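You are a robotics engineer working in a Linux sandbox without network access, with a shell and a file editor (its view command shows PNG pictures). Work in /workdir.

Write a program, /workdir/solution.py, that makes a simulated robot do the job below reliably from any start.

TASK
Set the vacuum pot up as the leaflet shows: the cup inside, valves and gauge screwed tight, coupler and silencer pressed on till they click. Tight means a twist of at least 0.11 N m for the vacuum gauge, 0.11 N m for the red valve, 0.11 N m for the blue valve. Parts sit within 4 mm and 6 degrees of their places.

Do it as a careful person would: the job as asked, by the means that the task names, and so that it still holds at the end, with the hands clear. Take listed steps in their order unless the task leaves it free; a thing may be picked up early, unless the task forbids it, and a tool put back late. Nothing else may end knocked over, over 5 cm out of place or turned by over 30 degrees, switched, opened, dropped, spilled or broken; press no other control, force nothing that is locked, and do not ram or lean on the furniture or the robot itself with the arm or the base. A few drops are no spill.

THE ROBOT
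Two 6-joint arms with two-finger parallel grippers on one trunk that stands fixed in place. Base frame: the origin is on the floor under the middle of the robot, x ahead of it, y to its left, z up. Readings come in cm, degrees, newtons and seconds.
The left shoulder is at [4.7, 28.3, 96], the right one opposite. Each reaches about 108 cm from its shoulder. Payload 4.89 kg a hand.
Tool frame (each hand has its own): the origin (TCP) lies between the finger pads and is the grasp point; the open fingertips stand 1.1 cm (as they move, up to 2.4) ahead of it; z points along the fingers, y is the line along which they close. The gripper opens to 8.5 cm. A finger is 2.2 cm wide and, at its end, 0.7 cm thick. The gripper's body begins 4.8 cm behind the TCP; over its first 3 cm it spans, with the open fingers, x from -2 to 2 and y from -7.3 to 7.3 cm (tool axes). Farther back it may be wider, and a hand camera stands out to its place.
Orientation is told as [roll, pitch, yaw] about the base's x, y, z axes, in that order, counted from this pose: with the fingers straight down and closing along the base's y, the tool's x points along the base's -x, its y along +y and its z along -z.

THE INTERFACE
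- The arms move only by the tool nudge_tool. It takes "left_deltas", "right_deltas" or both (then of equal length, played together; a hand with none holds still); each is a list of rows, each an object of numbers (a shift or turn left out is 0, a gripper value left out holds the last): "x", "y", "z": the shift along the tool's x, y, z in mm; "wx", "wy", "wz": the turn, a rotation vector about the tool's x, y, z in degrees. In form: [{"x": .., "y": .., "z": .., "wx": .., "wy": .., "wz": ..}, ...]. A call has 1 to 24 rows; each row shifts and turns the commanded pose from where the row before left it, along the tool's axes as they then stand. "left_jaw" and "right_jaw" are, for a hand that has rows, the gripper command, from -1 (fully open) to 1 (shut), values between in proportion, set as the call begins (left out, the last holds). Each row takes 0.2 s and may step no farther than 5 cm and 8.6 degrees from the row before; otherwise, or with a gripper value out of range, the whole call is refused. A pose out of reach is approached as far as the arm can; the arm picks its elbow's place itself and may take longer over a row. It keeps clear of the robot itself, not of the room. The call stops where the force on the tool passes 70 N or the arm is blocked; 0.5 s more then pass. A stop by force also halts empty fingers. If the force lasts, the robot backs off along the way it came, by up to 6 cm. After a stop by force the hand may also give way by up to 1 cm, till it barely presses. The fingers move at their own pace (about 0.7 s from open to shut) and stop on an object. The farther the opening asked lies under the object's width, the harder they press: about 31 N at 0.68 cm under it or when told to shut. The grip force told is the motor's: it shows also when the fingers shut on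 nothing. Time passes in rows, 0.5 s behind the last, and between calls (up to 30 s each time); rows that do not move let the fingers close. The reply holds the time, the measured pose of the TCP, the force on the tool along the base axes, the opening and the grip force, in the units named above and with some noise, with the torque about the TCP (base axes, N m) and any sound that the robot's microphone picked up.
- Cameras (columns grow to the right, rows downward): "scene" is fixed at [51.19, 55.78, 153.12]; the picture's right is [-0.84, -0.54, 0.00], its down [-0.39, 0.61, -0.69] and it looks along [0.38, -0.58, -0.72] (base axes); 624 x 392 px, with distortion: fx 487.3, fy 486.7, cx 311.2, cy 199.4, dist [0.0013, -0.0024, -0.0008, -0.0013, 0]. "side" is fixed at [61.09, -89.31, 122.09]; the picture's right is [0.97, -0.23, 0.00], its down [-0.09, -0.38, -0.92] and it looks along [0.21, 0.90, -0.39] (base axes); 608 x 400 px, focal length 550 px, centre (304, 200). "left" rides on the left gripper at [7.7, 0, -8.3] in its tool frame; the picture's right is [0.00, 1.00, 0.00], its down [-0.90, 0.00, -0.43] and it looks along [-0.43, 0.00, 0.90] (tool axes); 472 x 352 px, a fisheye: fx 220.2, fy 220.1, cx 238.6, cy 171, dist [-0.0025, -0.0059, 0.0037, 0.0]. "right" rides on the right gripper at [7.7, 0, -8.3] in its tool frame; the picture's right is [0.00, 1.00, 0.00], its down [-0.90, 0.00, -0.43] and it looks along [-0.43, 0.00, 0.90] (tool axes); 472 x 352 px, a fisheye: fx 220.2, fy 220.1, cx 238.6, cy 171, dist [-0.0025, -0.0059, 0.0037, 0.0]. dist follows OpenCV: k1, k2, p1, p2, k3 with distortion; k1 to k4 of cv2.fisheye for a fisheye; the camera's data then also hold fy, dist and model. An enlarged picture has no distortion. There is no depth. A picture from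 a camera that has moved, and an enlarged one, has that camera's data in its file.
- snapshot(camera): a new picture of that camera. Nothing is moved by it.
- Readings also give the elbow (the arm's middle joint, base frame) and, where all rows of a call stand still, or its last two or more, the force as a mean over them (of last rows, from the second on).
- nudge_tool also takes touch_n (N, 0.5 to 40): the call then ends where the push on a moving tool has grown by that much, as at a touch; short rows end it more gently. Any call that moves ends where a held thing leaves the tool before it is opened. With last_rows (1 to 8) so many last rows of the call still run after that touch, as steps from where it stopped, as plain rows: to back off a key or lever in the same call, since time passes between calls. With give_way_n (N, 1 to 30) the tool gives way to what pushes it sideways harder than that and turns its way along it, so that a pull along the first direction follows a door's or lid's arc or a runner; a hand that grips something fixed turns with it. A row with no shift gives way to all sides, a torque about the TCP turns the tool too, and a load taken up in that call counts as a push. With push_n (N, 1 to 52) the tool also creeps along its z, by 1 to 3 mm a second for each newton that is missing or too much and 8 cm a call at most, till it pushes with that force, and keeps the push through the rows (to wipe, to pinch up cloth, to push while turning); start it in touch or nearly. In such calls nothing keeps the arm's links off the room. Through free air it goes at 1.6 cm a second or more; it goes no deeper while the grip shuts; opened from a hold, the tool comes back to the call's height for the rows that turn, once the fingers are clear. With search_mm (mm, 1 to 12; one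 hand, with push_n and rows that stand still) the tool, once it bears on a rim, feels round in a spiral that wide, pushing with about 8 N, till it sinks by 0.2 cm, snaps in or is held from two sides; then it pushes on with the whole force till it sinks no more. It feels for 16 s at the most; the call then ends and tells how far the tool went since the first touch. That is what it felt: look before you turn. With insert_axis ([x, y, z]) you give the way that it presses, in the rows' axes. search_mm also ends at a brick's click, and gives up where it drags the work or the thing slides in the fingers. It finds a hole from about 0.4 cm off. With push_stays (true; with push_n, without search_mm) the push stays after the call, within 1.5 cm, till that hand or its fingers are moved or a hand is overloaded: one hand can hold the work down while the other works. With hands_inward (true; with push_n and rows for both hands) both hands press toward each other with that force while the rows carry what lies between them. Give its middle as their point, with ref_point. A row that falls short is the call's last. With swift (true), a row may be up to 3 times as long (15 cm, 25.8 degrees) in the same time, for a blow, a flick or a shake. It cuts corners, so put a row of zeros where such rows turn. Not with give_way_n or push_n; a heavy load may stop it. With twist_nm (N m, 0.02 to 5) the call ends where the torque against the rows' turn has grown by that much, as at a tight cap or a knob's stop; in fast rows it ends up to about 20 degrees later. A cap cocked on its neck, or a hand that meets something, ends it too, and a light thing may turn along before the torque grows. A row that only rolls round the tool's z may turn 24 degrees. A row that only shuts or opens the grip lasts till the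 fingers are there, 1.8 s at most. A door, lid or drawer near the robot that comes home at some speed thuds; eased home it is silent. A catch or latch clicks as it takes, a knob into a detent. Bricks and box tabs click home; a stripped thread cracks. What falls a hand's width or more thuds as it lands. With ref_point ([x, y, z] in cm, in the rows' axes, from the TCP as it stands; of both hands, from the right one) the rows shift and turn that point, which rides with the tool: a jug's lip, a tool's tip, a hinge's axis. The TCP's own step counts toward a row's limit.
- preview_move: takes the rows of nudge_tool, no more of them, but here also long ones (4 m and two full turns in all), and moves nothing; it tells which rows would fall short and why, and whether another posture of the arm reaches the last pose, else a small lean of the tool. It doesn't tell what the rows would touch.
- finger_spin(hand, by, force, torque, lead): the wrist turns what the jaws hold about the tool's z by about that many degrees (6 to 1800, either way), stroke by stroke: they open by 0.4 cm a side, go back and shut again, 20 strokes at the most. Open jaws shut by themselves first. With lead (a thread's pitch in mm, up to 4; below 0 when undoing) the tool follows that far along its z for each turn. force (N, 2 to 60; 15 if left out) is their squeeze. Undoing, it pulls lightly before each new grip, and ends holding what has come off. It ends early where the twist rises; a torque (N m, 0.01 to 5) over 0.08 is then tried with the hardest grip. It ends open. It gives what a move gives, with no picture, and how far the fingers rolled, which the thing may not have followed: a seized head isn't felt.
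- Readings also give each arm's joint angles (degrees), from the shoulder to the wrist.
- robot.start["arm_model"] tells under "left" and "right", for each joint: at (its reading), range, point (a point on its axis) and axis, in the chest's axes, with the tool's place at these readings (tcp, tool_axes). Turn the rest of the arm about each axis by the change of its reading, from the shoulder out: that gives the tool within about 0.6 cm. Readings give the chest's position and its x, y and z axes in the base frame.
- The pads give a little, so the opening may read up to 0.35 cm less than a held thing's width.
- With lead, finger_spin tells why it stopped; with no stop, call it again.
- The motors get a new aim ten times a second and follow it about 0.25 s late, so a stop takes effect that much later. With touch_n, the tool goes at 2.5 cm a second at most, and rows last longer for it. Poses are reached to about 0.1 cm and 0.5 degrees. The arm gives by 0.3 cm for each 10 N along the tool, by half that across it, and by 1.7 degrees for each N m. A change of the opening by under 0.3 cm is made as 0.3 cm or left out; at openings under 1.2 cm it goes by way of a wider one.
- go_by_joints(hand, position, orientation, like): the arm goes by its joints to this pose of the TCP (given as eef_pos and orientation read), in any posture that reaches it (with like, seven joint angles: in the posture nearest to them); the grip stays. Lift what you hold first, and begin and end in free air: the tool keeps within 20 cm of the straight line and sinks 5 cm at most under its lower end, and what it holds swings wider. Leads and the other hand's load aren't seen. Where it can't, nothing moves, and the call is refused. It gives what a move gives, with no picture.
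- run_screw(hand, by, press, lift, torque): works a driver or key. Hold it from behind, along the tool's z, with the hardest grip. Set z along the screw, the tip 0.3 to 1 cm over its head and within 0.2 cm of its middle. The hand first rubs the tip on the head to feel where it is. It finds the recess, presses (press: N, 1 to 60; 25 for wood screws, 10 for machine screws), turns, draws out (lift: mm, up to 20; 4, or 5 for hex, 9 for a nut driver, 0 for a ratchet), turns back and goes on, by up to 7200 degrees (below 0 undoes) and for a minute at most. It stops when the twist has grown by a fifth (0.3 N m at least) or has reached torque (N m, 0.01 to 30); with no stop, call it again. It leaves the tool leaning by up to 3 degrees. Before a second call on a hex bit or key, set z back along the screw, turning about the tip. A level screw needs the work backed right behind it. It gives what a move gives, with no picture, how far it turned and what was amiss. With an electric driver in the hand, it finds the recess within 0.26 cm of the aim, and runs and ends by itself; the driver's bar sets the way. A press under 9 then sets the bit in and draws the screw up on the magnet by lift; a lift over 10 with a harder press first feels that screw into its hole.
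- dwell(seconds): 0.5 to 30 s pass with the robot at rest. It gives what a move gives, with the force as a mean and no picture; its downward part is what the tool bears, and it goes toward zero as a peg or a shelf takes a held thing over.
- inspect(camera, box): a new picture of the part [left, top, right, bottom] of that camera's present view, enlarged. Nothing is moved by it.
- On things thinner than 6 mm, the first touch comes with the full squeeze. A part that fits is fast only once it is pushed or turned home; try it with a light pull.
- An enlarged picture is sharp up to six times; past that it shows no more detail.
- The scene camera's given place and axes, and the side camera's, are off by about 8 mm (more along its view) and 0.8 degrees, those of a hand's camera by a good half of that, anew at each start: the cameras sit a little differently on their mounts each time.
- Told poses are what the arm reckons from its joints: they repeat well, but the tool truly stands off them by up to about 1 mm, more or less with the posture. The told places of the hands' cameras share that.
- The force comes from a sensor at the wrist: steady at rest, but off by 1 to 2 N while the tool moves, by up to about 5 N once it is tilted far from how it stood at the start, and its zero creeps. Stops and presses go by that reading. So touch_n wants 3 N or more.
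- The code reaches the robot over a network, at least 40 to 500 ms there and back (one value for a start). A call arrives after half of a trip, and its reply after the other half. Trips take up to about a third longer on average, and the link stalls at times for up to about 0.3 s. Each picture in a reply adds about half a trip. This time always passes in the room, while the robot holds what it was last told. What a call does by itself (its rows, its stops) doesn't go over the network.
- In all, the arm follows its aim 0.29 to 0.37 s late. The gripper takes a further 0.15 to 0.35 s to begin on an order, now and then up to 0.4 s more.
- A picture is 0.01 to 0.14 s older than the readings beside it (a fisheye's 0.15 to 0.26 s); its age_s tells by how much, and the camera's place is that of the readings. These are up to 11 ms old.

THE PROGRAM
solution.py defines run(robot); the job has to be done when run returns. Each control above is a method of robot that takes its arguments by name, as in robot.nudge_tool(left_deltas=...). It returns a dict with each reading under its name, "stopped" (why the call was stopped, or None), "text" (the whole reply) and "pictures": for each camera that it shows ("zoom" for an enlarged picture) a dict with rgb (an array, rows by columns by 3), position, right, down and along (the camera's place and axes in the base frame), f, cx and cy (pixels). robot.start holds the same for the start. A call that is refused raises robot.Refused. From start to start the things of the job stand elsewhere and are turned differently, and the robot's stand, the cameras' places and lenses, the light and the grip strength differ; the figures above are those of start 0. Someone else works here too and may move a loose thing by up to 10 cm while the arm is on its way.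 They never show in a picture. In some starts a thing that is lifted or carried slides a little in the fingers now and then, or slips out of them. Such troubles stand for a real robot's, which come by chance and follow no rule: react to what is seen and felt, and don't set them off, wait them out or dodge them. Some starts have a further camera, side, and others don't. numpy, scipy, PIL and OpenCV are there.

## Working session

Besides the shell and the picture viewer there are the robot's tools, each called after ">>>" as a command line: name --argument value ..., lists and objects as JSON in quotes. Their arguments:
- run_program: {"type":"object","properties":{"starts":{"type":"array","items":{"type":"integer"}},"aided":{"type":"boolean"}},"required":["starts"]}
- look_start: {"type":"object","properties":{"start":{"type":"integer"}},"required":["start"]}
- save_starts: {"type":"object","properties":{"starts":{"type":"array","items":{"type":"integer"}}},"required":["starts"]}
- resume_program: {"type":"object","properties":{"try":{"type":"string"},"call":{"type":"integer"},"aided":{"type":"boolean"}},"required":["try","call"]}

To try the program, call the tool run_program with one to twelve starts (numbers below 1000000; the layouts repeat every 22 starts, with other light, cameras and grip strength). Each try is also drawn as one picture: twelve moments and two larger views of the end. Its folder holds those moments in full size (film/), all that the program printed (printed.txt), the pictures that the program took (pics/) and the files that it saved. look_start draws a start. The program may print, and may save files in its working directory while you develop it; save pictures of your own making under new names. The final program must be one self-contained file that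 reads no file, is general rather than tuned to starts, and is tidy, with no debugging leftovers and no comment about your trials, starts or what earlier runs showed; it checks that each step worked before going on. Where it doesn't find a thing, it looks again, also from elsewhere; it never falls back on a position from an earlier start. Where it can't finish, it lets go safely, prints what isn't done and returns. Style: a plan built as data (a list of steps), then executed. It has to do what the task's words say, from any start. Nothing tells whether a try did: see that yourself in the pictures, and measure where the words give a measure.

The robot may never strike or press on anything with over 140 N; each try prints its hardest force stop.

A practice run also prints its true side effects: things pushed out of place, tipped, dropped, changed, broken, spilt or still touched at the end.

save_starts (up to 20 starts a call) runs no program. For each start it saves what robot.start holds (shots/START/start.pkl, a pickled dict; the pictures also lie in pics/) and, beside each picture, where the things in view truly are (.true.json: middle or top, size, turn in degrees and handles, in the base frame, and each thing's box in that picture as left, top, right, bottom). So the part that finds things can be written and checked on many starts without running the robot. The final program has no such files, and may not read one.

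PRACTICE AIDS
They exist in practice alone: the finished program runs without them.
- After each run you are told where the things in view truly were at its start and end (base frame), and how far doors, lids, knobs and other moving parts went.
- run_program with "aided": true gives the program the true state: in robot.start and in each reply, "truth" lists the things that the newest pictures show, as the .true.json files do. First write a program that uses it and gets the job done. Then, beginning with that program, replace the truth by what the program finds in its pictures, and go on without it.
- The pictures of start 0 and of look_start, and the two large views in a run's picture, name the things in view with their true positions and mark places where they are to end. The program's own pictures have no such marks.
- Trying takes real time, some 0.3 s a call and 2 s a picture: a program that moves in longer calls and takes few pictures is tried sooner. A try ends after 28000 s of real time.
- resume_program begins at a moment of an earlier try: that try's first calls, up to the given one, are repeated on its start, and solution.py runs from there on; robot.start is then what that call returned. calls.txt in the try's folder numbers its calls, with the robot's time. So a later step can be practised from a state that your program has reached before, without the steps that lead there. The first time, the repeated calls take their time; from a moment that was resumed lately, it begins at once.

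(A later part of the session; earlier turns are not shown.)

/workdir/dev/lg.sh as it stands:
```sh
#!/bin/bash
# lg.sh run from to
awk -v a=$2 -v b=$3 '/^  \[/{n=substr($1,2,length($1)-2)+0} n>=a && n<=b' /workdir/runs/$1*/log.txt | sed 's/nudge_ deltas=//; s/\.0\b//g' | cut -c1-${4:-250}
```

```bash
cd /workdir; dev/lg.sh 021_start1 187 203 420 | grep -v EXAM; echo; dev/lg.sh 021_start1 241 256 480 | grep -v EXAM
```

```text
  [187] 410.6 R nudge_ right=1 jaw=1 [83.78, -18.62, 97.63] [-0.1, -14.5, -60.9] F [0.7, -0.8, 0.9] M [0.12, 0.09, -0.02] w 0 31.7 | 
  [188] 413.4 R nudge_ right=10 [85.8, -22.1, 94.7] [0.1, 0, -0.6] F [0.1, -0.5, 0.6] M [0.07, 0.02, 0.02] w 0 31.9 | 
  [189] 414.8 R nudge_ right=3 [85.72, -22.02, 93.47] [0.1, 0, -1.2] F [0.2, -0.3, 0.6] M [0.05, 0.02, 0.02] w 0 31.4 | 
  [190] 417.4 R nudge_ right=17 touch_n=3 [85.72, -22.01, 92.73] [0.1, 0, -1.2] F [-0.3, -0.3, 1.1] M [0.05, -0.06, 0.02] w 0 32.1 | stopped in row 10 (right hand): the force on the tool changed by as much as was asked; the commanded pose now lies on the row's line, as far along as the tool got
  [191] 418.8 R nudge_ right=3 [85.7, -22, 93.36] [-0.4, -0.1, -1.2] F [0.2, -0.3, -0.1] M [0.04, 0.02, -0.01] w 0 31.7 | 
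  [192] 420.4 R nudge_ right=1 jaw=0.2 [85.7, -22.01, 93.36] [-0.4, -0.1, -1.2] F [-0.1, -0.4, -0.2] M [0.05, -0.02, -0.01] w 3.4 0.1 | 
  [193] 422.6 R nudge_ right=7 touch_n=5 [85.7, -22.01, 91.18] [-0.4, -0.1, -1.2] F [0.1, -0.1, 0.6] M [0, 0, 0.02] w 3.4 0 | 
  [194] 424 R nudge_ right=3 [85.7, -22.01, 91.19] [-0.4, -0.1, -1.2] F [-0.5, -0.3, 0.1] M [0.03, -0.08, 0.02] w 3.4 0 | 
  [195] 454.7 R finger by=400 force=15 torque=0.17 lead=1 [85.72, -22.03, 91.07] [-0.5, -0.2, -40.7] F [-0.2, 0.1, 0.3] M [-0.03, -0.04, 0] w 3.2 0.1 | fingers rolled: 400 / strokes: 4
  [196] 456.1 R nudge_ right=3 [85.72, -22.04, 91.07] [-0.5, -0.2, -40.7] F [0.1, 0, 0.4] M [-0.01, 0, 0] w 3.2 0.1 | 
  [197] 487.2 R finger by=400 force=15 torque=0.17 lead=1 [85.7, -21.89, 91.03] [-0.7, -0.5, -80.5] F [-0.7, -0.1, 0.2] M [0, -0.12, 0] w 3.2 0 | fingers rolled: 400 / strokes: 4
  [198] 488.6 R nudge_ right=3 [85.71, -21.9, 90.92] [-0.7, -0.5, -80.5] F [-0.1, -0.2, 0.3] M [0.02, -0.03, 0.01] w 3.2 0.1 | 
  [199] 524.4 R finger by=400 force=15 torque=0.17 lead=1 [85.67, -21.95, 90.91] [-0.8, 0.6, 17.2] F [-0.3, 0.2, -0.3] M [-0.03, -0.05, 0] w 2.92 0 | fingers rolled: 251 / strokes: 4 / stopped: the twist at the wrist rose to the torque asked for
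  [200] 525.7 R nudge_ right=3 [85.67, -21.95, 90.91] [-0.8, 0.6, 17.2] F [-0.4, -0.1, -0.1] M [0.02, -0.07, 0] w 2.92 0.1 | 
  [201] 538 R finger by=400 force=15 torque=0.17 lead=1 [85.65, -21.95, 90.91] [-0.8, 0.5, 13.7] F [-0.4, 0.2, 0.3] M [-0.03, -0.07, 0] w 2.92 0 | fingers rolled: 0 / strokes: 2 / stopped: the twist at the wrist rose to the torque asked for
  [202] 539.8 R nudge_ right=5 [85.62, -21.97, 94.12] [-0.8, 0.5, 13.7] F [-0.2, -0.1, -0.1] M [0.01, -0.04, -0.01] w 2.92 0.1 | 
  [203] 542.8 R nudge_ right=9 [82.53, -19.69, 97.55] [-0.2, -14.4, -35.5] F [1, -0.1, 0.6] M [0.02, 0.14, -0.03] w 2.92 0 | 

  [241] 628.5 R nudge_ right=1 jaw=1 [80.45, -25.35, 97.56] [0, -14.3, -65] F [0.5, -0.6, 0.4] M [0.07, 0.08, -0.02] w 0 32.5 | 
  [242] 631.3 R nudge_ right=10 [82.26, -28.85, 94.71] [-0.2, 0, -5.3] F [-0.1, 0.2, -0.2] M [-0.04, -0.03, 0.01] w 0 31.7 | 
  [243] 632.7 R nudge_ right=3 [82.29, -28.97, 93.45] [-0.2, 0, -5.3] F [-0.3, -0.1, 0.3] M [0.01, -0.05, 0.02] w 0 32.6 | 
  [244] 635.5 R nudge_ right=17 touch_n=3 [82.31, -28.95, 92.72] [0.3, 0.1, -5.3] F [-0.2, -0.1, 0.9] M [0.01, -0.04, 0.02] w 0 31.9 | stopped in row 11 (right hand): the force on the tool changed by as much as was asked; the commanded pose now lies on the row's line, as far along as the tool got
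  [245] 636.9 R nudge_ right=3 [82.3, -28.94, 93.32] [0.3, 0.1, -5.3] F [-0.1, 0, -0.3] M [-0.01, -0.03, -0.01] w 0 32.5 | 
  [246] 638.5 R nudge_ right=1 jaw=0.2 [82.3, -28.94, 93.32] [0.3, 0.1, -5.3] F [-0.2, 0, 0] M [-0.01, -0.03, -0.01] w 3.4 0.2 | 
  [247] 640.7 R nudge_ right=7 touch_n=5 [82.32, -28.96, 91.16] [0.3, 0.1, -5.3] F [-0.1, -0.2, 0.3] M [0, -0.03, 0.01] w 3.4 0.2 | 
  [248] 642.1 R nudge_ right=3 [82.32, -28.96, 91.18] [0.3, 0.1, -5.3] F [-0.6, -0.2, 0.5] M [0.02, -0.1, 0.01] w 3.4 0.1 | 
  [249] 672.5 R finger by=400 force=15 torque=0.17 lead=1 [82.16, -28.91, 91.14] [0.5, -0.2, -45.2] F [0.1, 0.1, 0] M [-0.02, 0.01, 0] w 2.92 0.1 | fingers rolled: 400 / strokes: 4
  [250] 674 R nudge_ right=3 [82.16, -28.89, 91.05] [0.5, -0.2, -45.2] F [-0.5, -0.1, 0.5] M [0, -0.08, 0.01] w 2.92 0.1 | 
  [251] 704.5 R finger by=400 force=15 torque=0.17 lead=1 [82.15, -28.91, 90.98] [1, 0.6, -85] F [-0.1, -0.1, 0] M [0.01, -0.03, 0.01] w 2.92 0.1 | fingers rolled: 400 / strokes: 4
  [252] 705.9 R nudge_ right=3 [82.15, -28.91, 90.98] [1, 0.6, -85] F [-0.1, 0.4, 0] M [-0.07, -0.03, 0.01] w 2.92 0.1 | 
  [253] 757.7 R finger by=400 force=15 torque=0.17 lead=1 [82.21, -28.92, 91.29] [1, -1.1, 1.9] F [0.6, 0.5, -0.1] M [-0.08, -0.06, 0.01] w 0.85 40 | fingers rolled: 269 / strokes: 4 / stopped: the grip shut on nothing
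  [254] 759.4 R nudge_ right=5 [82.28, -28.85, 94.21] [1, -1.2, 1.9] F [3.3, 1.5, -6.6] M [-0.03, -0.18, 0.01] w 0.85 39.7 | 
  [255] 762.8 R nudge_ right=11 [80.52, -25.36, 97.82] [-0.1, -14.5, -65.2] F [0.4, -0.4, -5] M [0.11, 0.24, -0.02] w 0.85 40.2 | 
  [256] 764.2 R nudge_ right=3 [80.6, -25.29, 97.52] [-0.1, -14.5, -65.2] F [0.6, -0.3, -4.5] M [0.11, 0.28, -0.02] w 0.85 39.5 | 
```

```bash
cd /workdir; cat src/d_shape.py
```

```text
# ---------------------------------------------------------------- shapes (cm; z is a thing's axis)

# Colour: middle and half-width of log(red / green), log(blue / green) and log(brightness / table's).
COLOURS = {
    "table": ((-0.17, -0.17, -0.20), (0.15, 0.16, 1.10)),
    "wood": ((0.33, -0.38, -0.05), (0.18, 0.20, 0.90)),
    "steel": ((0.05, -0.06, 0.10), (0.12, 0.12, 1.30)),
    "white": ((0.04, -0.04, 0.60), (0.14, 0.14, 0.60)),
    "black": ((0.02, -0.03, -1.05), (0.16, 0.19, 0.72)),
    "brass": ((0.28, -1.10, -0.30), (0.20, 0.42, 1.20)),
    "bronze": ((0.42, -0.68, -0.38), (0.16, 0.22, 0.80)),
    "red": ((1.12, -0.14, -0.20), (0.45, 0.20, 1.00)),
    "rubber": ((0.81, -0.43, -0.15), (0.30, 0.22, 0.90)),
    "pink": ((0.64, 0.16, 0.35), (0.28, 0.18, 0.70)),
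    "blue": ((-0.40, 0.59, -0.20), (0.35, 0.36, 1.10)),
}
GAP_CAP = 3.0


def circle(count):
    angles = 2 * np.pi * (np.arange(count) + 0.5) / count
    return np.column_stack([np.cos(angles), np.sin(angles), np.zeros(count)])


def scatter(count):
    """Points spread evenly over the unit square, as two columns."""
    k = np.arange(count)[:, None]
    return (k + 0.5) / count, k * 0.618034 % 1


def polygon_gap(corners, points):
    """Signed distance of points from a polygon."""
    sides = np.roll(corners, -1, 0) - corners
    x, y = points[:, :1] - corners[:, 0], points[:, 1:2] - corners[:, 1]
    dx, dy = sides.T
    t = np.clip((x * dx + y * dy) / (dx * dx + dy * dy), 0, 1)
    crossed = ((y < 0) != (y < dy)) & ((x * dy < y * dx) == (dy > 0))
    return np.sqrt(((x - t * dx) ** 2 + (y - t * dy) ** 2).min(1)) * (1 - 2 * (crossed.sum(1) % 2))


class Turned:
    """A solid of revolution. profile: its corners (radius, height, colour of the face that follows),
    outwards along the bottom and then upwards; rims: the corners that show as edges."""

    def __init__(self, profile, rims=(), hub=(0, 0, 0)):
        self.corners = np.array([corner[:2] for corner in profile], float)
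        self.colours = [corner[2] if corner[2:] else None for corner in profile]
        self.rims, self.hub = self.corners[list(rims)], np.array(hub, float)
        self.section = np.where(self.corners[:, :1] == 0, self.corners - [9, 0], self.corners)
        self.hull = np.vstack([self.hub + r * circle(20) + z * UP for r, z in self.corners])

    def faces(self):
        for a, b, colour in zip(self.corners, np.roll(self.corners, -1, 0), self.colours):
            if a[0] + b[0] > 0:
                yield a, b - a, colour

    def gap(self, points):
        q = points - self.hub
        return polygon_gap(self.section, np.column_stack([np.hypot(q[:, 0], q[:, 1]), q[:, 2]]))

    def skin(self, density):
        for (r, z), (dr, dz), colour in self.faces():
            area = math.pi * (2 * r + dr) * math.hypot(dr, dz)
            t, angle = scatter(math.ceil(area * density(colour)) + 5)
            out = np.hstack([np.cos(2 * np.pi * angle), np.sin(2 * np.pi * angle), 0 * t])
            yield self.hub + (r + t * dr) * out + (z + t * dz) * UP, unit(dz * out - dr * UP), colour

    def edges(self, eye):
        for r, z in self.rims:
            out = circle(int(np.clip(30 * r, 16, 90)))
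            yield self.hub + r * out + z * UP, np.cross(UP, out)
        eye = eye - self.hub
        for (r, z), (dr, dz), colour in self.faces():
            if colour and dz > 0.5:
                cosine = (r + dr / dz * (eye[2] - z)) / max(math.hypot(*eye[:2]), 1e-6)
                for sign in (-1, 1) if abs(cosine) < 0.95 else ():
                    out = heading(bearing(eye) + sign * math.degrees(math.acos(cosine)))
                    foot = self.hub + r * out + z * UP
                    yield line(foot, foot + dr * out + dz * UP, int(dz / 0.16))


class Prism:
    """A convex polygon (anticlockwise) drawn out from one height to another."""

    def __init__(self, corners, low, high, colour=None):
        self.corners, self.low, self.high, self.colour = np.array(corners, float), low, high, colour
        self.foot = np.column_stack([self.corners, np.full(len(corners), low)])
        self.rise = (high - low) * UP
        self.hull = np.vstack([self.foot, self.foot + self.rise])

    def sides(self):
        return zip(self.foot, np.roll(self.foot, -1, 0))

    def gap(self, points):
        across = polygon_gap(self.corners, points)
        along = np.maximum(self.low - points[:, 2], points[:, 2] - self.high)
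        return np.where((across > 0) & (along > 0), np.hypot(across, along), np.maximum(across, along))

    def skin(self, density):
        middle = self.foot.mean(0)
        for a, b in self.sides():
            s, t = scatter(math.ceil(np.linalg.norm(np.cross(b - a, self.rise)) * density(self.colour)))
            yield a + s * (b - a) + t * self.rise, unit(np.cross(b - a, UP)) + 0 * s, self.colour
            s, t = scatter(math.ceil(np.cross(a - middle, b - middle)[2] / 2 * density(self.colour)))
            fan = middle + np.sqrt(s) * (a + t * (b - a) - middle)
            yield fan, -UP + 0 * s, self.colour
            yield fan + self.rise, UP + 0 * s, self.colour

    def edges(self, eye=None, spacing=0.25):
        for a, b in self.sides():
            for start, end in ((a, b), (a + self.rise, b + self.rise), (a, a + self.rise)):
                yield line(start, end, int(np.clip(np.linalg.norm(end - start) / spacing, 2, 30)))


def block(x, y, z, colour=None):
    return Prism([(x[0], y[0]), (x[1], y[0]), (x[1], y[1]), (x[0], y[1])], *z, colour)


def rod(radius, low, high, hub=(0, 0, 0)):
    return Turned([(0, low), (radius, low), (radius, high), (0, high)], hub=hub)


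class Shape:
    """A thing's solid, with spots on its skin to compare with pictures.

    keyed: whether a turn about its axis shows. stress: colours that count for more."""

    def __init__(self, pieces, keyed=False, stress=None):
        self.pieces, self.keyed = pieces, keyed
        self.boxes = [(piece.hull.min(0) - GAP_CAP, piece.hull.max(0) + GAP_CAP) for piece in pieces]
        self.hull = np.vstack([piece.hull for piece in pieces])
        self.height = self.hull[:, 2].max()
        self.middle = UP * self.height / 2
        self.radius = np.linalg.norm(self.hull - self.middle, axis=1).max()
        if stress is not None:
            self.spots, self.normals, self.tones, self.tolerances = self.dotted(stress)

    def dotted(self, stress, count=320):
        def faces(scale):
            return [face for piece in self.pieces
                    for face in piece.skin(lambda colour: scale * stress.get(colour, 1)) if face[2]]

        scale = 20 * count / sum(len(spots) for spots, _, _ in faces(20))
        return joined([(spots, normals, *(np.tile(c, (len(spots), 1)) for c in COLOURS[colour]))
                       for spots, normals, colour in faces(scale)])

    def gap(self, points):
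        gaps = np.full(len(points), GAP_CAP)
        for piece, (low, high) in zip(self.pieces, self.boxes):
            near = ((points > low) & (points < high)).all(1)
            if near.any():
                gaps[near] = np.minimum(gaps[near], piece.gap(points[near]))
        return gaps

    def edges(self, eye):
        return joined([edge for piece in self.pieces for edge in piece.edges(eye)])


def gap(points, solids):
    """How far points are from the nearest of the (shape, pose) pairs, up to GAP_CAP."""
    listed = points.reshape(-1, 3)
    gaps = np.full(len(listed), GAP_CAP)
    for shape, pose in solids:
        near = ((listed - pose(shape.middle)) ** 2).sum(1) < (shape.radius + GAP_CAP) ** 2
        if near.any():
            gaps[near] = np.minimum(gaps[near], shape.gap(pose.local(listed[near])))
    return gaps.reshape(points.shape[:-1])


def in_sight(points, eye, solids):
    """Which of the points the eye sees past the solids."""
    way, left = unit(eye - points), np.linalg.norm(eye - points, axis=1) - 1
    seen, gone = np.ones(len(points), bool), np.full(len(points), 0.12)
    for _ in range(32):
        live = np.flatnonzero(seen & (gone < left))
        gaps = gap(points[live] + way[live] * gone[live, None], solids)
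        seen[live] = gaps > -0.04
        gone[live] += np.maximum(gaps + 0.07, 0.14)
    return seen


def valve_shape(colour):
    hexagon = [1.08 * heading(60 * k)[:2] for k in range(6)]
    return Shape([
        Prism(hexagon, 0, 1.1, "steel"), Prism(hexagon, 3.3, 4.3, "steel"),
        Turned([(0, 1.1), (0.9, 1.1, "steel"), (1.08, 1.72), (1.12, 1.72, colour), (1.12, 2.62),
                (1.08, 2.62, "steel"), (0.9, 3.3), (0, 3.3)], rims=(3, 4)),
        Turned([(0, 4.3), (0.4, 4.3, "brass"), (0.4, 5.25), (0.3, 5.4, "brass"), (0, 5.4)], rims=(3,)),
        block((1.14, 1.6), (-0.48, 0.48), (0.9, 3.78), colour)],
        keyed=True, stress={colour: 2.5, "brass": 6})


def stud_shape(name, washer):
    return Turned([(0, 1.2), (1.65, 1.2), (1.65, 1.3, washer), (1.02, 1.3), (1.0, 1.7, "brass"), (0.5, 1.7, "brass"),
                   (0.5, 2.5), (0.4, 2.65, "brass"), (0, 2.65)], rims=(2, 7), hub=STUDS[name])


STUDS = {"gauge": 4.5 * heading(90), "blue valve": 4.5 * heading(210), "red valve": 4.5 * heading(330)}
SHAPES = {
    "pot": Shape([Turned([(0, 0), (7.4, 0), (7.4, 8.1), (8.06, 8.1), (8.06, 8.5, "steel"), (7.15, 8.5),
                          (7.15, 0.9), (3.24, 0.9), (3.24, 2.15, "steel"), (2.5, 2.15), (2.5, 0.9, "steel"),
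                          (0, 0.9)], rims=(4, 5, 8))], stress={}),
    "gasket": Shape([Turned([(8.15, 0), (8.65, 0, "rubber"), (8.65, 1.8, "rubber"), (8.4, 1.8, "rubber"),
                             (8.15, 1.5), (8.15, 1.08, "rubber"), (7.0, 1.08), (7.0, 0.7), (8.15, 0.7)],
                            rims=(1, 2, 6, 7))], stress={}),
    "lid": Shape([Turned([(0, 0), (8.02, 0), (8.02, 1.2), (0, 1.2)], rims=(2,)),
                  Turned([(0, 1.2), (1.2, 1.2, "black"), (1.2, 3.3, "black"), (0.9, 3.6, "black"), (0, 3.6)]),
                  stud_shape("gauge", "black"), stud_shape("blue valve", "blue"), stud_shape("red valve", "red")],
                 keyed=True, stress={"red": 4, "blue": 4, "brass": 2}),
    "cup": Shape([Turned([(0, 0), (2.3, 0), (2.86, 6), (2.66, 6), (2.5, 4.3, "pink"), (0, 4.3)],
                         rims=(1, 2, 3, 4))], stress={}),
    "gauge": Shape([Turned([(0, 0), (0.45, 0, "brass"), (0.92, 0, "brass"), (0.92, 1.2), (0.68, 1.2, "brass"),
                            (0.68, 3.2, "black"), (2.15, 3.2, "black"), (2.48, 3.6, "black"), (2.48, 5.03),
                            (2.53, 5.03), (2.53, 5.45), (2.23, 5.33, "white"), (0, 5.33)],
                           rims=(2, 7, 9, 10, 11))], stress={"white": 2, "brass": 2}),
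    "red valve": valve_shape("red"),
    "blue valve": valve_shape("blue"),
    "silencer": Shape([Turned([(0, 0), (0.45, 0, "brass"), (0.87, 0, "brass"), (0.87, 1.35), (0.82, 1.35, "bronze"),
                               (0.58, 3.3), (0.35, 3.5, "bronze"), (0, 3.5)], rims=(1, 2, 3, 6))],
                      stress={"brass": 1.5}),
    "coupler": Shape([Turned([(0, 0), (0.45, 0, "steel"), (0.95, 0), (1.02, 0.25, "steel"), (1.02, 1.65),
                              (0.95, 1.65, "steel"), (0.95, 2.3, "steel"), (0.42, 2.75), (0.42, 2.95, "steel"),
                              (0.38, 4.5, "steel"), (0, 4.5)], rims=(1, 2, 3, 4, 6, 8, 9))], stress={}),
    "board": Shape([block((-14.5, 14.5), (-2.5, 2.5), (0, 0.9), "wood")]
                   + [rod(radius, 0.9, 1.9, (x, 0, 0)) for x, radius in
                      ((-8.5, 0.4), (-2.0, 0.4), (3.45, 0.4), (8.4, 0.3), (12.9, 0.3))], keyed=True, stress={}),
}

# The fingers' frame: its x is the tool's y, its y the tool's z.
FINGER_FRAME = Pose(np.zeros(3), np.column_stack([Y, UP, X]))
HAND_BODY = Shape([block((-2.1, 2.1), (-4.2, 4.2), (-11.4, -4.8)), rod(3.9, -20, -9.5), rod(6.0, -30, -18.5),
                   block((-5.5, -3.0), (-1.9, 1.9), (-13.1, -9.5)), block((3.0, 10.3), (-2.0, 2.0), (-12.4, -7.8))])


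@lru_cache
def fingers(opening):
    y, tip = opening / 2, tip_depth(opening)
    outlines = [([(y, tip), (y, tip - PAD_LENGTH), (y + 0.66, tip - PAD_LENGTH), (y + 0.66, tip)], PAD_HALF),
                ([(y + 0.6, tip - 0.7), (y + 0.2, tip - 4.6), (y + 1.9, tip - 4.6), (y + 1.45, tip - 0.9)], PAD_HALF),
                ([(y + 0.3, tip - 3.9), (0.8, -5.0), (0.8, -9.0), (6.8, -9.0), (6.8, -6.6),
                  (y + 3.4, tip - 4.3), (y + 1.7, tip - 3.2)], 1.95)]
    return Shape([Prism((np.array(corners) * [sign, 1])[::sign], -half, half)
                  for corners, half in outlines for sign in (1, -1)])
```

```bash
cd /workdir; cat src/f_find.py
```

```text
# ---------------------------------------------------------------- finding things on the table

UPRIGHT = (0, 0)
VALVES = ("red valve", "blue valve")
VALVE_RESTS = ((90, 71), (90, -71), (90, 180), UPRIGHT)


@dataclass(frozen=True)
class Looks:
    """rests: the (tilt, spin) in which a thing comes to rest. anchor: a height on its axis with the
    colours seen there. sure, clear: the worth from which a sighting is believed, and not bettered."""
    rests: tuple
    anchor: tuple = ()
    sure: float = 1.0
    clear: float = 1.35
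    headings: range = range(0, 360, 15)


LOOKS = {
    "pot": Looks((UPRIGHT,), sure=1.5, clear=1.6),
    "gasket": Looks((UPRIGHT,)),
    "lid": Looks((UPRIGHT,), (3.0, "black"), sure=0.95, headings=range(0, 360, 8)),
    "board": Looks((UPRIGHT,), (0.9, "wood"), sure=1.2, clear=1.6, headings=range(-140, -39, 4)),
    "cup": Looks((UPRIGHT,), sure=1.2, clear=1.5),
    "gauge": Looks((UPRIGHT, (68, 0), (90, 0), (180, 0)), (4.6, "white", "black")),
    "red valve": Looks(VALVE_RESTS, (2.2, "red"), sure=0.8, clear=1.25),
    "blue valve": Looks(VALVE_RESTS, (2.2, "blue"), sure=0.8, clear=1.25),
    "silencer": Looks(((98, 0), UPRIGHT), (1.4, "brass", "bronze"), clear=1.45),
    "coupler": Looks(((90, 0), UPRIGHT), (1.3, "steel"), sure=0.9, clear=1.6),
}
RESTING = (0.5, 0.5, 0.08, 0.7, 0.7, 8)
ANYHOW = (0.45, 0.45, 0.45, 12, 12, 10)
STEADY = (0.2, 0.2, 0.12, 2, 2, 3)
IN_HAND = np.array([0.4, 0.04, 0.4, 1, 3, 1])


def attitude(rest, bearing_):
    return turn(UP * bearing_) @ turn(Y * rest[0]) @ turn(UP * rest[1])


def rested(shape, turns, anchor, over):
    """Places for the turned shape with its anchor above the points over, and its lowest point at their height."""
    places = over - turns @ anchor
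    places[..., 2] = over[..., 2] - (turns[..., 2, :] @ shape.hull.T).min(-1)
    return places


def covered(view, solids, above):
    """The part of a view that shows the fingers or those pieces of the solids that rise above a height."""
    mask = np.zeros(view.size[::-1], np.uint8)
    for shape, pose in solids + [view.fingers]:
        for piece in shape.pieces:
            corners = pose(piece.hull)
            if corners[:, 2].max() > above:
                pixels = np.clip(view.project(corners), -9999, 9999).astype(np.int32)
                cv2.fillConvexPoly(mask, cv2.convexHull(pixels), 1)
    return cv2.dilate(mask, np.ones((5, 5), np.uint8))


def uncovered(views, solids, above):
    masks = {view: covered(view, solids, above) for view in views}
    return lambda view, pixels, every=1: sample(masks[view], pixels) == 0


class Table:
    """The table top on a grid: where it is, where it is bare, and where other things stand on it."""
    CELL, CORNER, FARTHEST, CLUTTER_HEIGHT = 0.5, np.array([35.0, -70.0]), 105.0, 15.0

    def __init__(self, height, views, solids):
        self.height = height
        cells = np.moveaxis(np.mgrid[:180, :280], 0, -1) * self.CELL + self.CORNER
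        self.points = np.dstack([cells, np.full(cells.shape[:2], height)])
        usable = uncovered(views, solids, height)
        seen, known, green = np.zeros((3, *cells.shape[:2]), bool)
        hidden = []
        for view in views:
            pixels = view.project(self.points)
            shown = view.shows(pixels) & usable(view, pixels)
            bare = likeness(sample(view.tints, pixels), *COLOURS["table"]) > 0.4
            seen |= shown
            known |= view.shows(pixels) & ~shown
            green |= shown & bare
            hidden.append(shown & ~bare)
        self.green = self.solid(green, 3)
        top = np.zeros(green.shape, np.uint8)
        if self.green.any():
            cv2.fillConvexPoly(top, cv2.convexHull(cv2.findNonZero(self.green.astype(np.uint8))), 1)
        past_edge = np.maximum.accumulate(self.green)
        clutter = self.solid(past_edge & ~self.green & seen, 9)
        self.to_edge, self.to_clutter, self.bare = map(self.depth, (top, ~clutter, self.green))
        self.out_of_bounds = (top == 0) | (cells[..., 0] > self.FARTHEST)
        for region in hidden:
            backdrop = self.solid(past_edge & (region | ~self.green & (seen | ~known)), 17)
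            self.out_of_bounds |= backdrop | np.roll(backdrop, -8, 0)

    @staticmethod
    def solid(region, size):
        return cv2.morphologyEx(region.astype(np.uint8), cv2.MORPH_OPEN, np.ones((size, size), np.uint8)) > 0

    def depth(self, region):
        return cv2.distanceTransform(region.astype(np.uint8), cv2.DIST_L2, 5) * self.CELL

    def at(self, grid, points):
        cells = np.clip((points[..., :2] - self.CORNER) / self.CELL + 0.5, 0, np.array(grid.shape) - 1).astype(int)
        return grid[cells[..., 0], cells[..., 1]]

    def openness(self, points, radius):
        """The share of bare table on a ring round each point."""
        return self.at(self.green, points[:, None] + radius * circle(16)).mean(1)

    def clutter_gap(self, points):
        return np.maximum(self.at(self.to_clutter, points) - 0.5, points[..., 2] - self.height - self.CLUTTER_HEIGHT)


def anchor_match(looks, points, views, usable):
    """How well the colours at these points suit the thing's anchor."""
    total, seen = np.zeros((2, len(points)))
    for view in views:
        pixels = view.project(points[:, None])
        shown, tints = (view.shows(pixels) & usable(view, pixels))[:, 0], sample(view.tints, pixels)[:, 0]
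        total += shown * np.max([likeness(tints, *COLOURS[colour]) for colour in looks.anchor[1:]], 0)
        seen += shown
    return total / (seen + 0.2)


def outline_match(shape, turns, places, views):
    """For a batch of poses that are all tilted alike: how well their outline from above lies on edges."""
    eye = shape.middle + 40 * turns[0, 2]
    points, tangents = shape.edges(eye)
    seen = in_sight(points, eye, [(shape, Pose(np.zeros(3)))])
    turns = np.swapaxes(turns, 1, 2)
    points, tangents = points[seen] @ turns + places[:, None], tangents[seen] @ turns
    total, shown = np.zeros((2, len(places)))
    for view in views:
        pixels, across = view.normals(points, tangents)
        total += view.edge_score(pixels, across, 6 if shape.radius > 5 else 3)
        shown += view.shows(pixels).mean(1)
    return total / np.maximum(shown, 0.6)


def proposals(name, views, others, grounds, odds):
    """The likeliest poses of a thing that rests on one of the points grounds, each with its odds."""
    shape, looks = SHAPES[name], LOOKS[name]
    usable = uncovered(views, others, grounds[:, 2].min() + 1.0)
    anchor = UP * (looks.anchor[0] if looks.anchor else 0)
    found = []
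    for rest in looks.rests:
        turns = np.array([attitude(rest, h) for h in (looks.headings if shape.keyed or rest[0] % 180 else [0])])
        where = np.arange(len(grounds))
        if looks.anchor:
            hint = anchor_match(looks, rested(shape, turns[0], anchor, grounds) + turns[0] @ anchor, views, usable)
            where = np.argsort(-hint * (odds + 0.2))[:min(500, max(1, (hint > 0.25).sum()))]
        turns, where = np.repeat(turns, len(where), 0), np.tile(where, len(turns))
        places = rested(shape, turns, anchor, grounds[where])
        best = np.argsort(-colour_match(shape, turns, places, views, usable, every=4) - 0.4 * odds[where])[:500]
        turns, places = turns[best], places[best]
        colours = colour_match(shape, turns, places, views, usable)
        scores = colours + 0.4 * odds[where[best]] + outline_match(shape, turns, places, views)
        found += [(scores[k], Pose(places[k], turns[k])) for k in np.flatnonzero(colours > 0.15)]
    chosen = []
    for _, pose in sorted(found, key=lambda pair: -pair[0]):
        if all(span(pose(shape.middle), other(shape.middle)) > 2.5
               or between(pose.axis, other.axis) > 60 for other in chosen):
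            chosen.append(pose)
            yield pose


def best_views(views, shape, pose):
    """The views that show the most of a thing."""
    shown = {view: view.shows(view.project(pose(shape.spots))).mean() for view in views}
    ranked = sorted(views, key=lambda view: -shown[view] * view.pixels(1, pose.p))
    return [view for view in ranked if shown[view] > 0.3][:3 if shape.radius < 12 else 5]


@dataclass(frozen=True)
class Seat:
    """A part belongs on another at an offset. From hover cm above, it is lowered till it bears with touch
    newtons; over the last lead cm it is guided. It sinks further when it is driven home."""
    on: str
    offset: np.ndarray
    hover: float
    lead: float
    touch: float = 4.0
    sink: float = 0.0


SEATS = {
    "cup": Seat("pot", 0.9 * UP, 9.0, 1.2, 3.0),
    "gasket": Seat("pot", 7.8 * UP, 2.5, 0.7),
    "lid": Seat("gasket", 1.1 * UP, 2.5, 0.7, 8.0),
    **{name: Seat("lid", stud + 2.0 * UP, 2.5, 0.65, sink=0.3) for name, stud in STUDS.items()},
    "silencer": Seat("blue valve", 4.3 * UP, 2.9, 1.1, sink=0.1),
    "coupler": Seat("red valve", 4.3 * UP, 2.9, 1.1, sink=0.1),
}
STACK = ("pot", "gasket", "lid")


class Scene:
    """What is known of the table and the things. mounted: the pot and what has been put on it."""

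    def __init__(self, table):
        self.table, self.poses, self.mounted, self.home = table, {}, ["pot"], set()

    @property
    def top(self):
        return [name for name in STACK if name in self.mounted][-1]

    @property
    def loose(self):
        return [name for name in GRIPS if name in self.poses and name not in self.mounted]

    def solids(self, *without):
        return [(SHAPES[name], pose) for name, pose in self.poses.items() if name not in without]

    def put(self, name, pose):
        """Takes a thing's new pose, evened to its ground if it is close to that, and moves along what goes with it."""
        dropped = self.dropped(name, pose)
        pose = dropped if abs(dropped.p[2] - pose.p[2]) < 0.3 else pose
        if name in self.mounted and name in self.poses:
            old = self.poses[name]
            spin = turn(UP * wrap(bearing(pose.R[:, 0]) - bearing(old.R[:, 0])))
            motion = Pose(flat(pose.p), spin) @ Pose(-flat(old.p))
            for other in self.mounted:
                if name in STACK or other in SEATS and SEATS[other].on == name:
                    self.poses[other] = motion @ self.poses[other]
        self.poses[name] = pose

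    def level(self, name):
        """The height at which a part belongs."""
        if name not in SEATS:
            return self.table.height
        seat = SEATS[name]
        return self.level(seat.on) + seat.offset[2] - seat.sink * (name in self.home)

    def seat(self, name):
        """Where a part belongs."""
        return flat(self.poses[SEATS[name].on](flat(SEATS[name].offset))) + UP * self.level(name)

    def seated(self, name, pose):
        off = pose.p - self.seat(name)
        return math.hypot(*off[:2]) < 0.4 and -0.4 < off[2] < 0.45 and between(pose.axis, UP) < 6

    def ground(self, name, points):
        """The points, dropped to the level on which the thing would rest there."""
        if name in self.mounted:
            return flat(points) + UP * self.level(name)
        points = flat(points) + UP * self.table.height
        if name in STACK and "pot" in self.poses:
            top = self.poses[self.top].p
            points[np.linalg.norm(flat(points - top), axis=1) < 8, 2] = top[2] + SHAPES[self.top].height
        for support, rise in (("board", 0.9), ("lid", 1.2)):
            if support in self.poses and SHAPES[name].radius < 5:
                pose = self.poses[support]
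                over = SHAPES[support].gap(pose.local(flat(points) + UP * (pose.p[2] + 0.4))) < 0.4
                points[over, 2] = pose.p[2] + rise
        return points

    def dropped(self, name, pose):
        """The pose, lowered straight down to its ground."""
        shape = SHAPES[name]
        return Pose(rested(shape, pose.R, shape.middle, self.ground(name, pose([shape.middle]))[0]), pose.R)

    def resting(self, name, pose, views):
        """The best fit among the poses near this one in which the thing is at rest."""
        shape = SHAPES[name]
        turns = [attitude(rest, bearing(pose.axis if rest[0] % 180 else pose.R[:, 0])) for rest in LOOKS[name].rests]
        turns += [attitude(UPRIGHT, spin) for spin in range(0, 360, 10) if name in VALVES]
        turns = np.array([R for R in turns if between(R[:, 2], pose.axis) < 35])
        if not len(turns):
            return Sighting(pose)
        places = rested(shape, turns, shape.middle, self.ground(name, np.tile(pose(shape.middle), (len(turns), 1))))
        k = colour_match(shape, turns, places, views, lambda *_: True).argmax()
        return Fit(shape, Pose(places[k], turns[k]), views, self.solids(name), RESTING).sighting()

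    def refit(self, name, pose, views, thorough=False):
        """The thing's pose near a guess: at rest, if that fits about as well as any other way."""
        resting = self.resting(name, pose, views)
        if resting.worth >= LOOKS[name].clear and not thorough:
            return resting
        loose = Fit(SHAPES[name], pose, views, self.solids(name), ANYHOW).sighting()
        return loose if loose.worth > resting.worth + (0.07 if len(views) > 1 else 0.3) else resting

    def guesses(self, name, views, within):
        """Likely poses of a thing: where it was last seen, then on the table, then on top of the pot."""
        shape, table, step = SHAPES[name], self.table, 2 if SHAPES[name].radius > 4 else 1
        allowed = table.to_edge > 0 if shape.radius > 5 else ~table.out_of_bounds
        if name in self.poses:
            yield self.poses[name]
            allowed &= np.linalg.norm(flat(table.points - self.poses[name](shape.middle)), axis=2) < within
        grounds = self.ground(name, table.points[::step, ::step][allowed[::step, ::step]])
        odds = np.maximum(table.openness(grounds, min(shape.radius, 9) + 1.5), 0.5 * (grounds[:, 2] > table.height))
        others = self.solids(name, *(self.mounted if name in self.mounted else ()))
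        high = grounds[:, 2] > table.height + 3
        for layer, count in ((~high & (odds > 0.15), 4), (high, 2)):
            if layer.any():
                yield from islice(proposals(name, views, others, grounds[layer], odds[layer]), count)

    def search(self, name, views, within=math.inf):
        """The best sighting of a thing. Of two that fit about as well, the one that takes up more room wins."""
        shape, found = SHAPES[name], [(-math.inf, Sighting(None))]
        for guess in self.guesses(name, views, within):
            shown = best_views(views, shape, guess)
            seen = self.refit(name, guess, shown, thorough=within < math.inf) if shown else Sighting(None)
            if seen.outline > 0.5:
                footprint = cv2.contourArea(cv2.convexHull(np.float32(seen.pose(shape.hull)[:, :2])))
                found.append((seen.worth + 0.3 * math.log(footprint), seen))
            if seen.worth >= LOOKS[name].clear:
                break
        return max(found, key=lambda pair: pair[0])[1]

    def update(self, views):
        """Finds all that may have moved in a survey's views; a loose thing that isn't seen is forgotten."""
        self.table = Table(self.table.height, views, [])
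        earlier = {name: self.poses.pop(name) for name in list(self.poses) if name not in self.mounted}
        for name in LOOKS:
            if name in self.mounted and name != self.top:
                continue
            if name in ("cup", "gauge"):
                self.table = Table(self.table.height, views, self.solids())
            if name in earlier:
                self.poses[name] = earlier[name]
            seen = self.search(name, views)
            if seen.worth >= LOOKS[name].sure:
                self.put(name, seen.pose)
            elif name not in self.mounted:
                self.poses.pop(name, None)
        self.table = Table(self.table.height, views, self.solids())
```

```bash
cd /workdir; for s in 2 3 4 5 6 7 8; do echo "== $s"; grep -E ' finger ' runs/021_start$s/log.txt | sed -E 's/ by=400 force=15 torque=0.17 lead=1.0//; s/ F \[[^]]*\] M \[[^]]*\]//; s/fingers rolled/r/; s/stopped: the twist at the wrist rose to the torque asked for/TIGHT/; s/strokes/s/' | awk '{print $1,$7,$8,$9,$10,$12,$16,$19,$21,$22,$23,$24}' | tr -d '[],' | paste -sd'|' | sed 's/  */ /g'; done
```

```text
== 2
197 91.02 0.3 0.5 -32.9 2.93 400.0 4 |199 91.05 0.2 0.6 -73.0 2.93 400.0 4 |201 90.91 0.6 0.0 2.8 2.93 260.0 4 TIGHT |203 90.92 0.6 0.0 -0.8 2.93 1.0 2 TIGHT |254 91.09 0.1 0.8 -35.4 3.21 400.0 4 |256 91.08 -0.1 0.6 -75.5 3.21 400.0 4 |258 90.92 0.9 0.0 43.4 3.12 297.0 4 TIGHT |260 90.92 1.0 0.0 41.1 2.93 0.0 2 TIGHT |307 90.5 0.5 -0.1 -38.8 7.36 400.0 4 |309 90.44 0.3 0.1 -78.5 7.36 400.0 4 |311 90.25 0.9 -0.7 1.6 7.36 272.0 4 TIGHT |313 90.28 0.9 -0.8 0.0 7.36 1.0 2 TIGHT 
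== 3
228 91.01 0.5 0.5 -28.8 3.19 400.0 4 |230 90.87 0.6 0.9 -68.5 3.19 400.0 4 |232 90.81 1.0 -0.3 30.1 3.19 251.0 4 TIGHT |234 90.82 1.0 -0.3 26.6 2.93 1.0 2 TIGHT |286 91.02 0.2 -0.4 -52.8 2.93 400.0 4 |288 90.89 0.7 -0.3 -92.8 2.93 400.0 4 |290 90.77 0.0 -1.3 -15.5 2.93 281.0 4 TIGHT |292 90.77 -0.1 -1.3 -18.7 2.93 1.0 2 TIGHT |340 90.44 1.0 0.4 -24.9 7.37 400.0 4 |342 90.4 1.0 0.8 -64.9 7.37 400.0 4 |344 90.32 1.2 -1.4 16.5 7.37 272.0 4 TIGHT |346 90.19 1.2 -1.4 14.2 7.37 1.0 2 TIGHT 
== 4
231 91.16 1.0 0.4 -40.6 3.25 400.0 4 |233 91.39 1.3 -0.3 19.4 0.84 300.0 3 stopped: the grip shut
== 5
195 91.04 0.6 0.1 -28.2 3.21 400.0 4 |197 90.93 0.7 0.8 -68.0 2.92 400.0 4 |199 90.84 1.3 -0.2 -1.6 2.92 280.0 4 TIGHT |201 90.84 1.1 -0.2 -4.9 2.92 1.0 2 TIGHT |249 91.05 -0.8 0.0 -28.3 3.24 400.0 4 |251 90.92 -1.0 -0.4 -67.8 3.24 400.0 4 |253 90.88 -0.6 1.0 20.0 3.32 261.0 4 TIGHT |255 90.83 0.0 0.8 20.0 3.08 0.0 2 TIGHT |303 90.43 -0.3 -0.4 -24.2 7.37 400.0 4 |305 90.27 0.3 -0.3 -63.7 7.37 400.0 4 |307 90.29 -0.6 -0.5 19.1 7.37 261.0 4 TIGHT |309 90.23 -0.5 -0.5 17.0 7.37 1.0 2 TIGHT 
== 6
215 91.02 0.5 0.0 -30.9 2.91 400.0 4 |217 90.93 0.9 -0.1 -71.0 2.91 400.0 4 |219 90.82 0.6 -1.3 0.6 2.91 272.0 4 TIGHT |221 90.83 0.8 -1.3 -2.0 2.91 1.0 2 TIGHT |270 90.42 0.2 0.2 -33.8 7.35 400.0 4 |272 90.29 1.0 0.5 -74.3 7.35 400.0 4 |274 90.33 0.9 -1.0 1.8 7.35 272.0 4 TIGHT |276 90.15 0.9 -1.1 -7.3 7.32 1.0 2 TIGHT |325 91.14 0.1 0.2 -29.5 3.24 400.0 4 |327 90.87 0.3 0.2 -69.5 3.21 400.0 4 |329 90.91 0.4 -0.2 33.5 3.21 242.0 4 TIGHT |331 90.85 0.3 -0.2 30.9 2.91 1.0 2 TIGHT 
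== 7
227 91.18 -0.5 -0.4 -33.6 2.92 400.0 4 |229 91.06 -0.3 -0.3 -73.7 2.92 400.0 4 |231 90.97 -0.8 0.0 16.9 2.92 261.0 4 TIGHT |233 90.99 -0.7 0.0 14.1 2.92 0.0 2 TIGHT |282 90.58 -0.5 -0.5 -33.6 7.34 400.0 4 |284 90.47 0.0 -0.5 -73.8 7.34 400.0 4 |286 90.37 -0.6 0.2 2.2 7.34 261.0 4 TIGHT |288 90.39 -0.6 0.2 0.4 7.34 0.0 2 TIGHT |374 91.11 -0.3 0.3 -28.5 3.26 400.0 4 |376 91.06 -0.7 0.2 -69.0 3.26 400.0 4 |378 91.1 -1.1 0.0 -86.1 3.33 371.0 4 TIGHT |380 90.99 -0.9 -0.3 -86.1 3.03 0.0 2 TIGHT 
== 8
236 91.01 -0.1 -0.6 -25.1 2.92 400.0 4 |238 90.9 -0.2 -0.6 -64.9 2.92 400.0 4 |240 90.84 -1.0 -0.4 19.9 2.92 262.0 4 TIGHT |242 90.82 -1.1 -0.4 16.9 2.92 1.0 2 TIGHT |292 90.51 -0.6 -0.1 -29.5 7.36 400.0 4 |294 90.26 -0.5 -0.2 -69.8 7.36 400.0 4 |296 90.13 -0.8 0.5 12.9 7.36 262.0 4 TIGHT |298 90.18 -0.7 0.4 10.2 7.36 0.0 2 TIGHT |370 91.07 -0.1 -0.5 -30.5 3.24 400.0 4 |372 90.9 0.1 -0.6 -70.9 3.24 400.0 4 |374 90.81 -0.8 -0.6 16.2 3.28 262.0 4 TIGHT |376 90.82 -0.8 -0.5 16.9 3.2 0.0 2 TIGHT 
```

```bash
cd /workdir; grep -v '^  \[' runs/021_start4/log.txt | awk '/PRINT Done: the pot within/{f=1} f' | sed -n 1,32p | cut -c1-200
```

```text
PRINT Done: the pot within reach. (call 188, cpu 140)
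PLAN blue valve right cost 0.77 chord 2.1 w 2.8 open 4.0 tilt 15/75 roll 33/-25 slack 13.5/2.7 room 0.50/0.80 [-0.27  1.88  3.1 ] to [87.92 18.64 84.87] 9s
EXAMINE lid [84.25 20.99 84.78] t0 ERR [ 0.05 -0.01  0.08] dt0 0.65+0.88 moved 0.17 v192 v194
EXAMINE blue valve [69.77 -4.65 76.07] t90 ERR [-0.03 -0.05  0.17] dt0 0.60+0.82 moved 0.22 v196 v198
PLAN blue valve right cost 0.79 chord 1.5 w 2.8 open 4.0 tilt 25/65 roll 30/-29 slack 10.0/5.4 room 0.49/0.82 [-0.07  1.92  3.48] to [88.03 18.54 84.87] 7s
CONFIRM blue valve [69.76 -4.66 75.94] t90 ERR [-0.04 -0.06  0.04] dt0 v201
CONFIRM lid [84.26 20.99 84.71] t0 ERR [ 0.06 -0.01  0.01] dt0 v209
INHAND False before blue valve [87.8  18.74 90.01] t0 ERR [-0.   -0.06  0.01] dt0 | after blue valve [87.8  18.74 90.01] t0 ERR [-0.   -0.06  0.01] dt0 v210
EXAMINE lid [84.34 20.96 84.78] t0 ERR [ 0.04 -0.04  0.08] dt0 0.64+0.88 moved 0.12 v217 v220
EXAMINE blue valve [87.82 18.62 87.74] t0 ERR [0.02 0.02 0.14] dt0 0.52+0.82 moved 0.14 v218 v221
EXAMINE lid [83.35 21.37 84.7 ] t9 ERR [-6.95 -2.03 -0.7 ] dt9 0.20+0.28 moved 1.08 v237 v240
EXAMINE blue valve [87.4  19.99 88.03] t2 ERR [-0.3  -0.11 -0.07] dt2 0.47+0.55 moved 1.51 v238 v241
EXAMINE lid [83.78 21.42 84.65] t0 ERR [-6.52 -1.98 -0.75] dt0 0.14+0.28 moved 0.73 v243 v246
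EXAMINE blue valve [87.38 20.01 88.12] t1 ERR [-0.32 -0.09  0.02] dt1 0.49+0.51 moved 1.56 v244 v247
TROUBLE the blue valve did not get tight @ tighten<run<run<<module><_run_code<_run_module_as_main
PRINT Trouble with the blue valve tight on the blue stud: the blue valve did not get tight. (call 247, cpu 179)
SEARCH lid [90.33 23.39 85.2 ] t0 ERR [ 0.03 -0.01 -0.2 ] dt0 0.54+0.80 7s
SEARCH board [ 68.7  -10.53  74.93] t0 ERR [ 0.1  -0.03  0.03] dt0 0.94+0.70 1s
SEARCH gauge [74.22  3.84 76.73] t0 ERR [-0.08 -0.06  0.03] dt0 0.84+0.76 1s
SEARCH red valve [ 67.6  -33.64  75.  ] t90 ERR [ 0.1  -0.04 -0.  ] dt0 0.64+0.84 1s
SEARCH blue valve [87.43 20.05 88.1 ] t1 ERR [-0.27 -0.05 -0.  ] dt1 0.43+0.62 15s
SEARCH silencer [ 85.55 -19.57  74.8 ] t98 ERR [ 0.25 -0.17  0.  ] dt-0 0.74+0.93 1s
SEARCH coupler [ 79.88 -20.64  74.99] t90 ERR [ 0.18 -0.04 -0.01] dt0 0.74+0.76 15s
PLAN red valve NONE 4s
PLAN red valve right cost 0.21 chord 2.1 w 2.8 open 4.0 tilt 0/0 roll -44/-10 slack 29.6/17.7 room 0.57/1.22 [-0.2   1.61  1.4 ] to [ 81.68 -31.63  75.08] 3s
EXAMINE red valve [ 67.5  -33.58  75.11] t90 ERR [0.   0.02 0.11] dt0 0.63+0.78 moved 0.16 v268 v270
PLAN red valve right cost 0.21 chord 2.1 w 2.8 open 4.0 tilt 0/0 roll -44/-10 slack 29.8/17.7 room 0.57/1.22 [-0.2   1.61  1.4 ] to [ 81.68 -31.63  75.07] 3s
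CONFIRM red valve [ 67.49 -33.58  75.  ] t90 ERR [-0.01  0.02 -0.  ] dt0 v273
INHAND False before red valve [ 79.03 -32.15  76.94] t90 ERR [0.03 0.05 0.04] dt1 | after red valve [ 79.03 -32.15  76.94] t90 ERR [0.03 0.05 0.04] dt1 v280
PLAN red valve NONE 2s
PLAN red valve right cost 0.29 chord 2.1 w 2.8 open 4.0 tilt 0/0 roll -10/-9 slack 17.8/11.6 room 0.57/1.22 [-0.2   1.61  1.4 ] to [81.47 -8.92 75.07] 3s
EXAMINE red valve [ 79.05 -32.24  75.14] t90 ERR [0.05 0.06 0.14] dt0 0.63+0.78 moved 0.15 v287 v289
```

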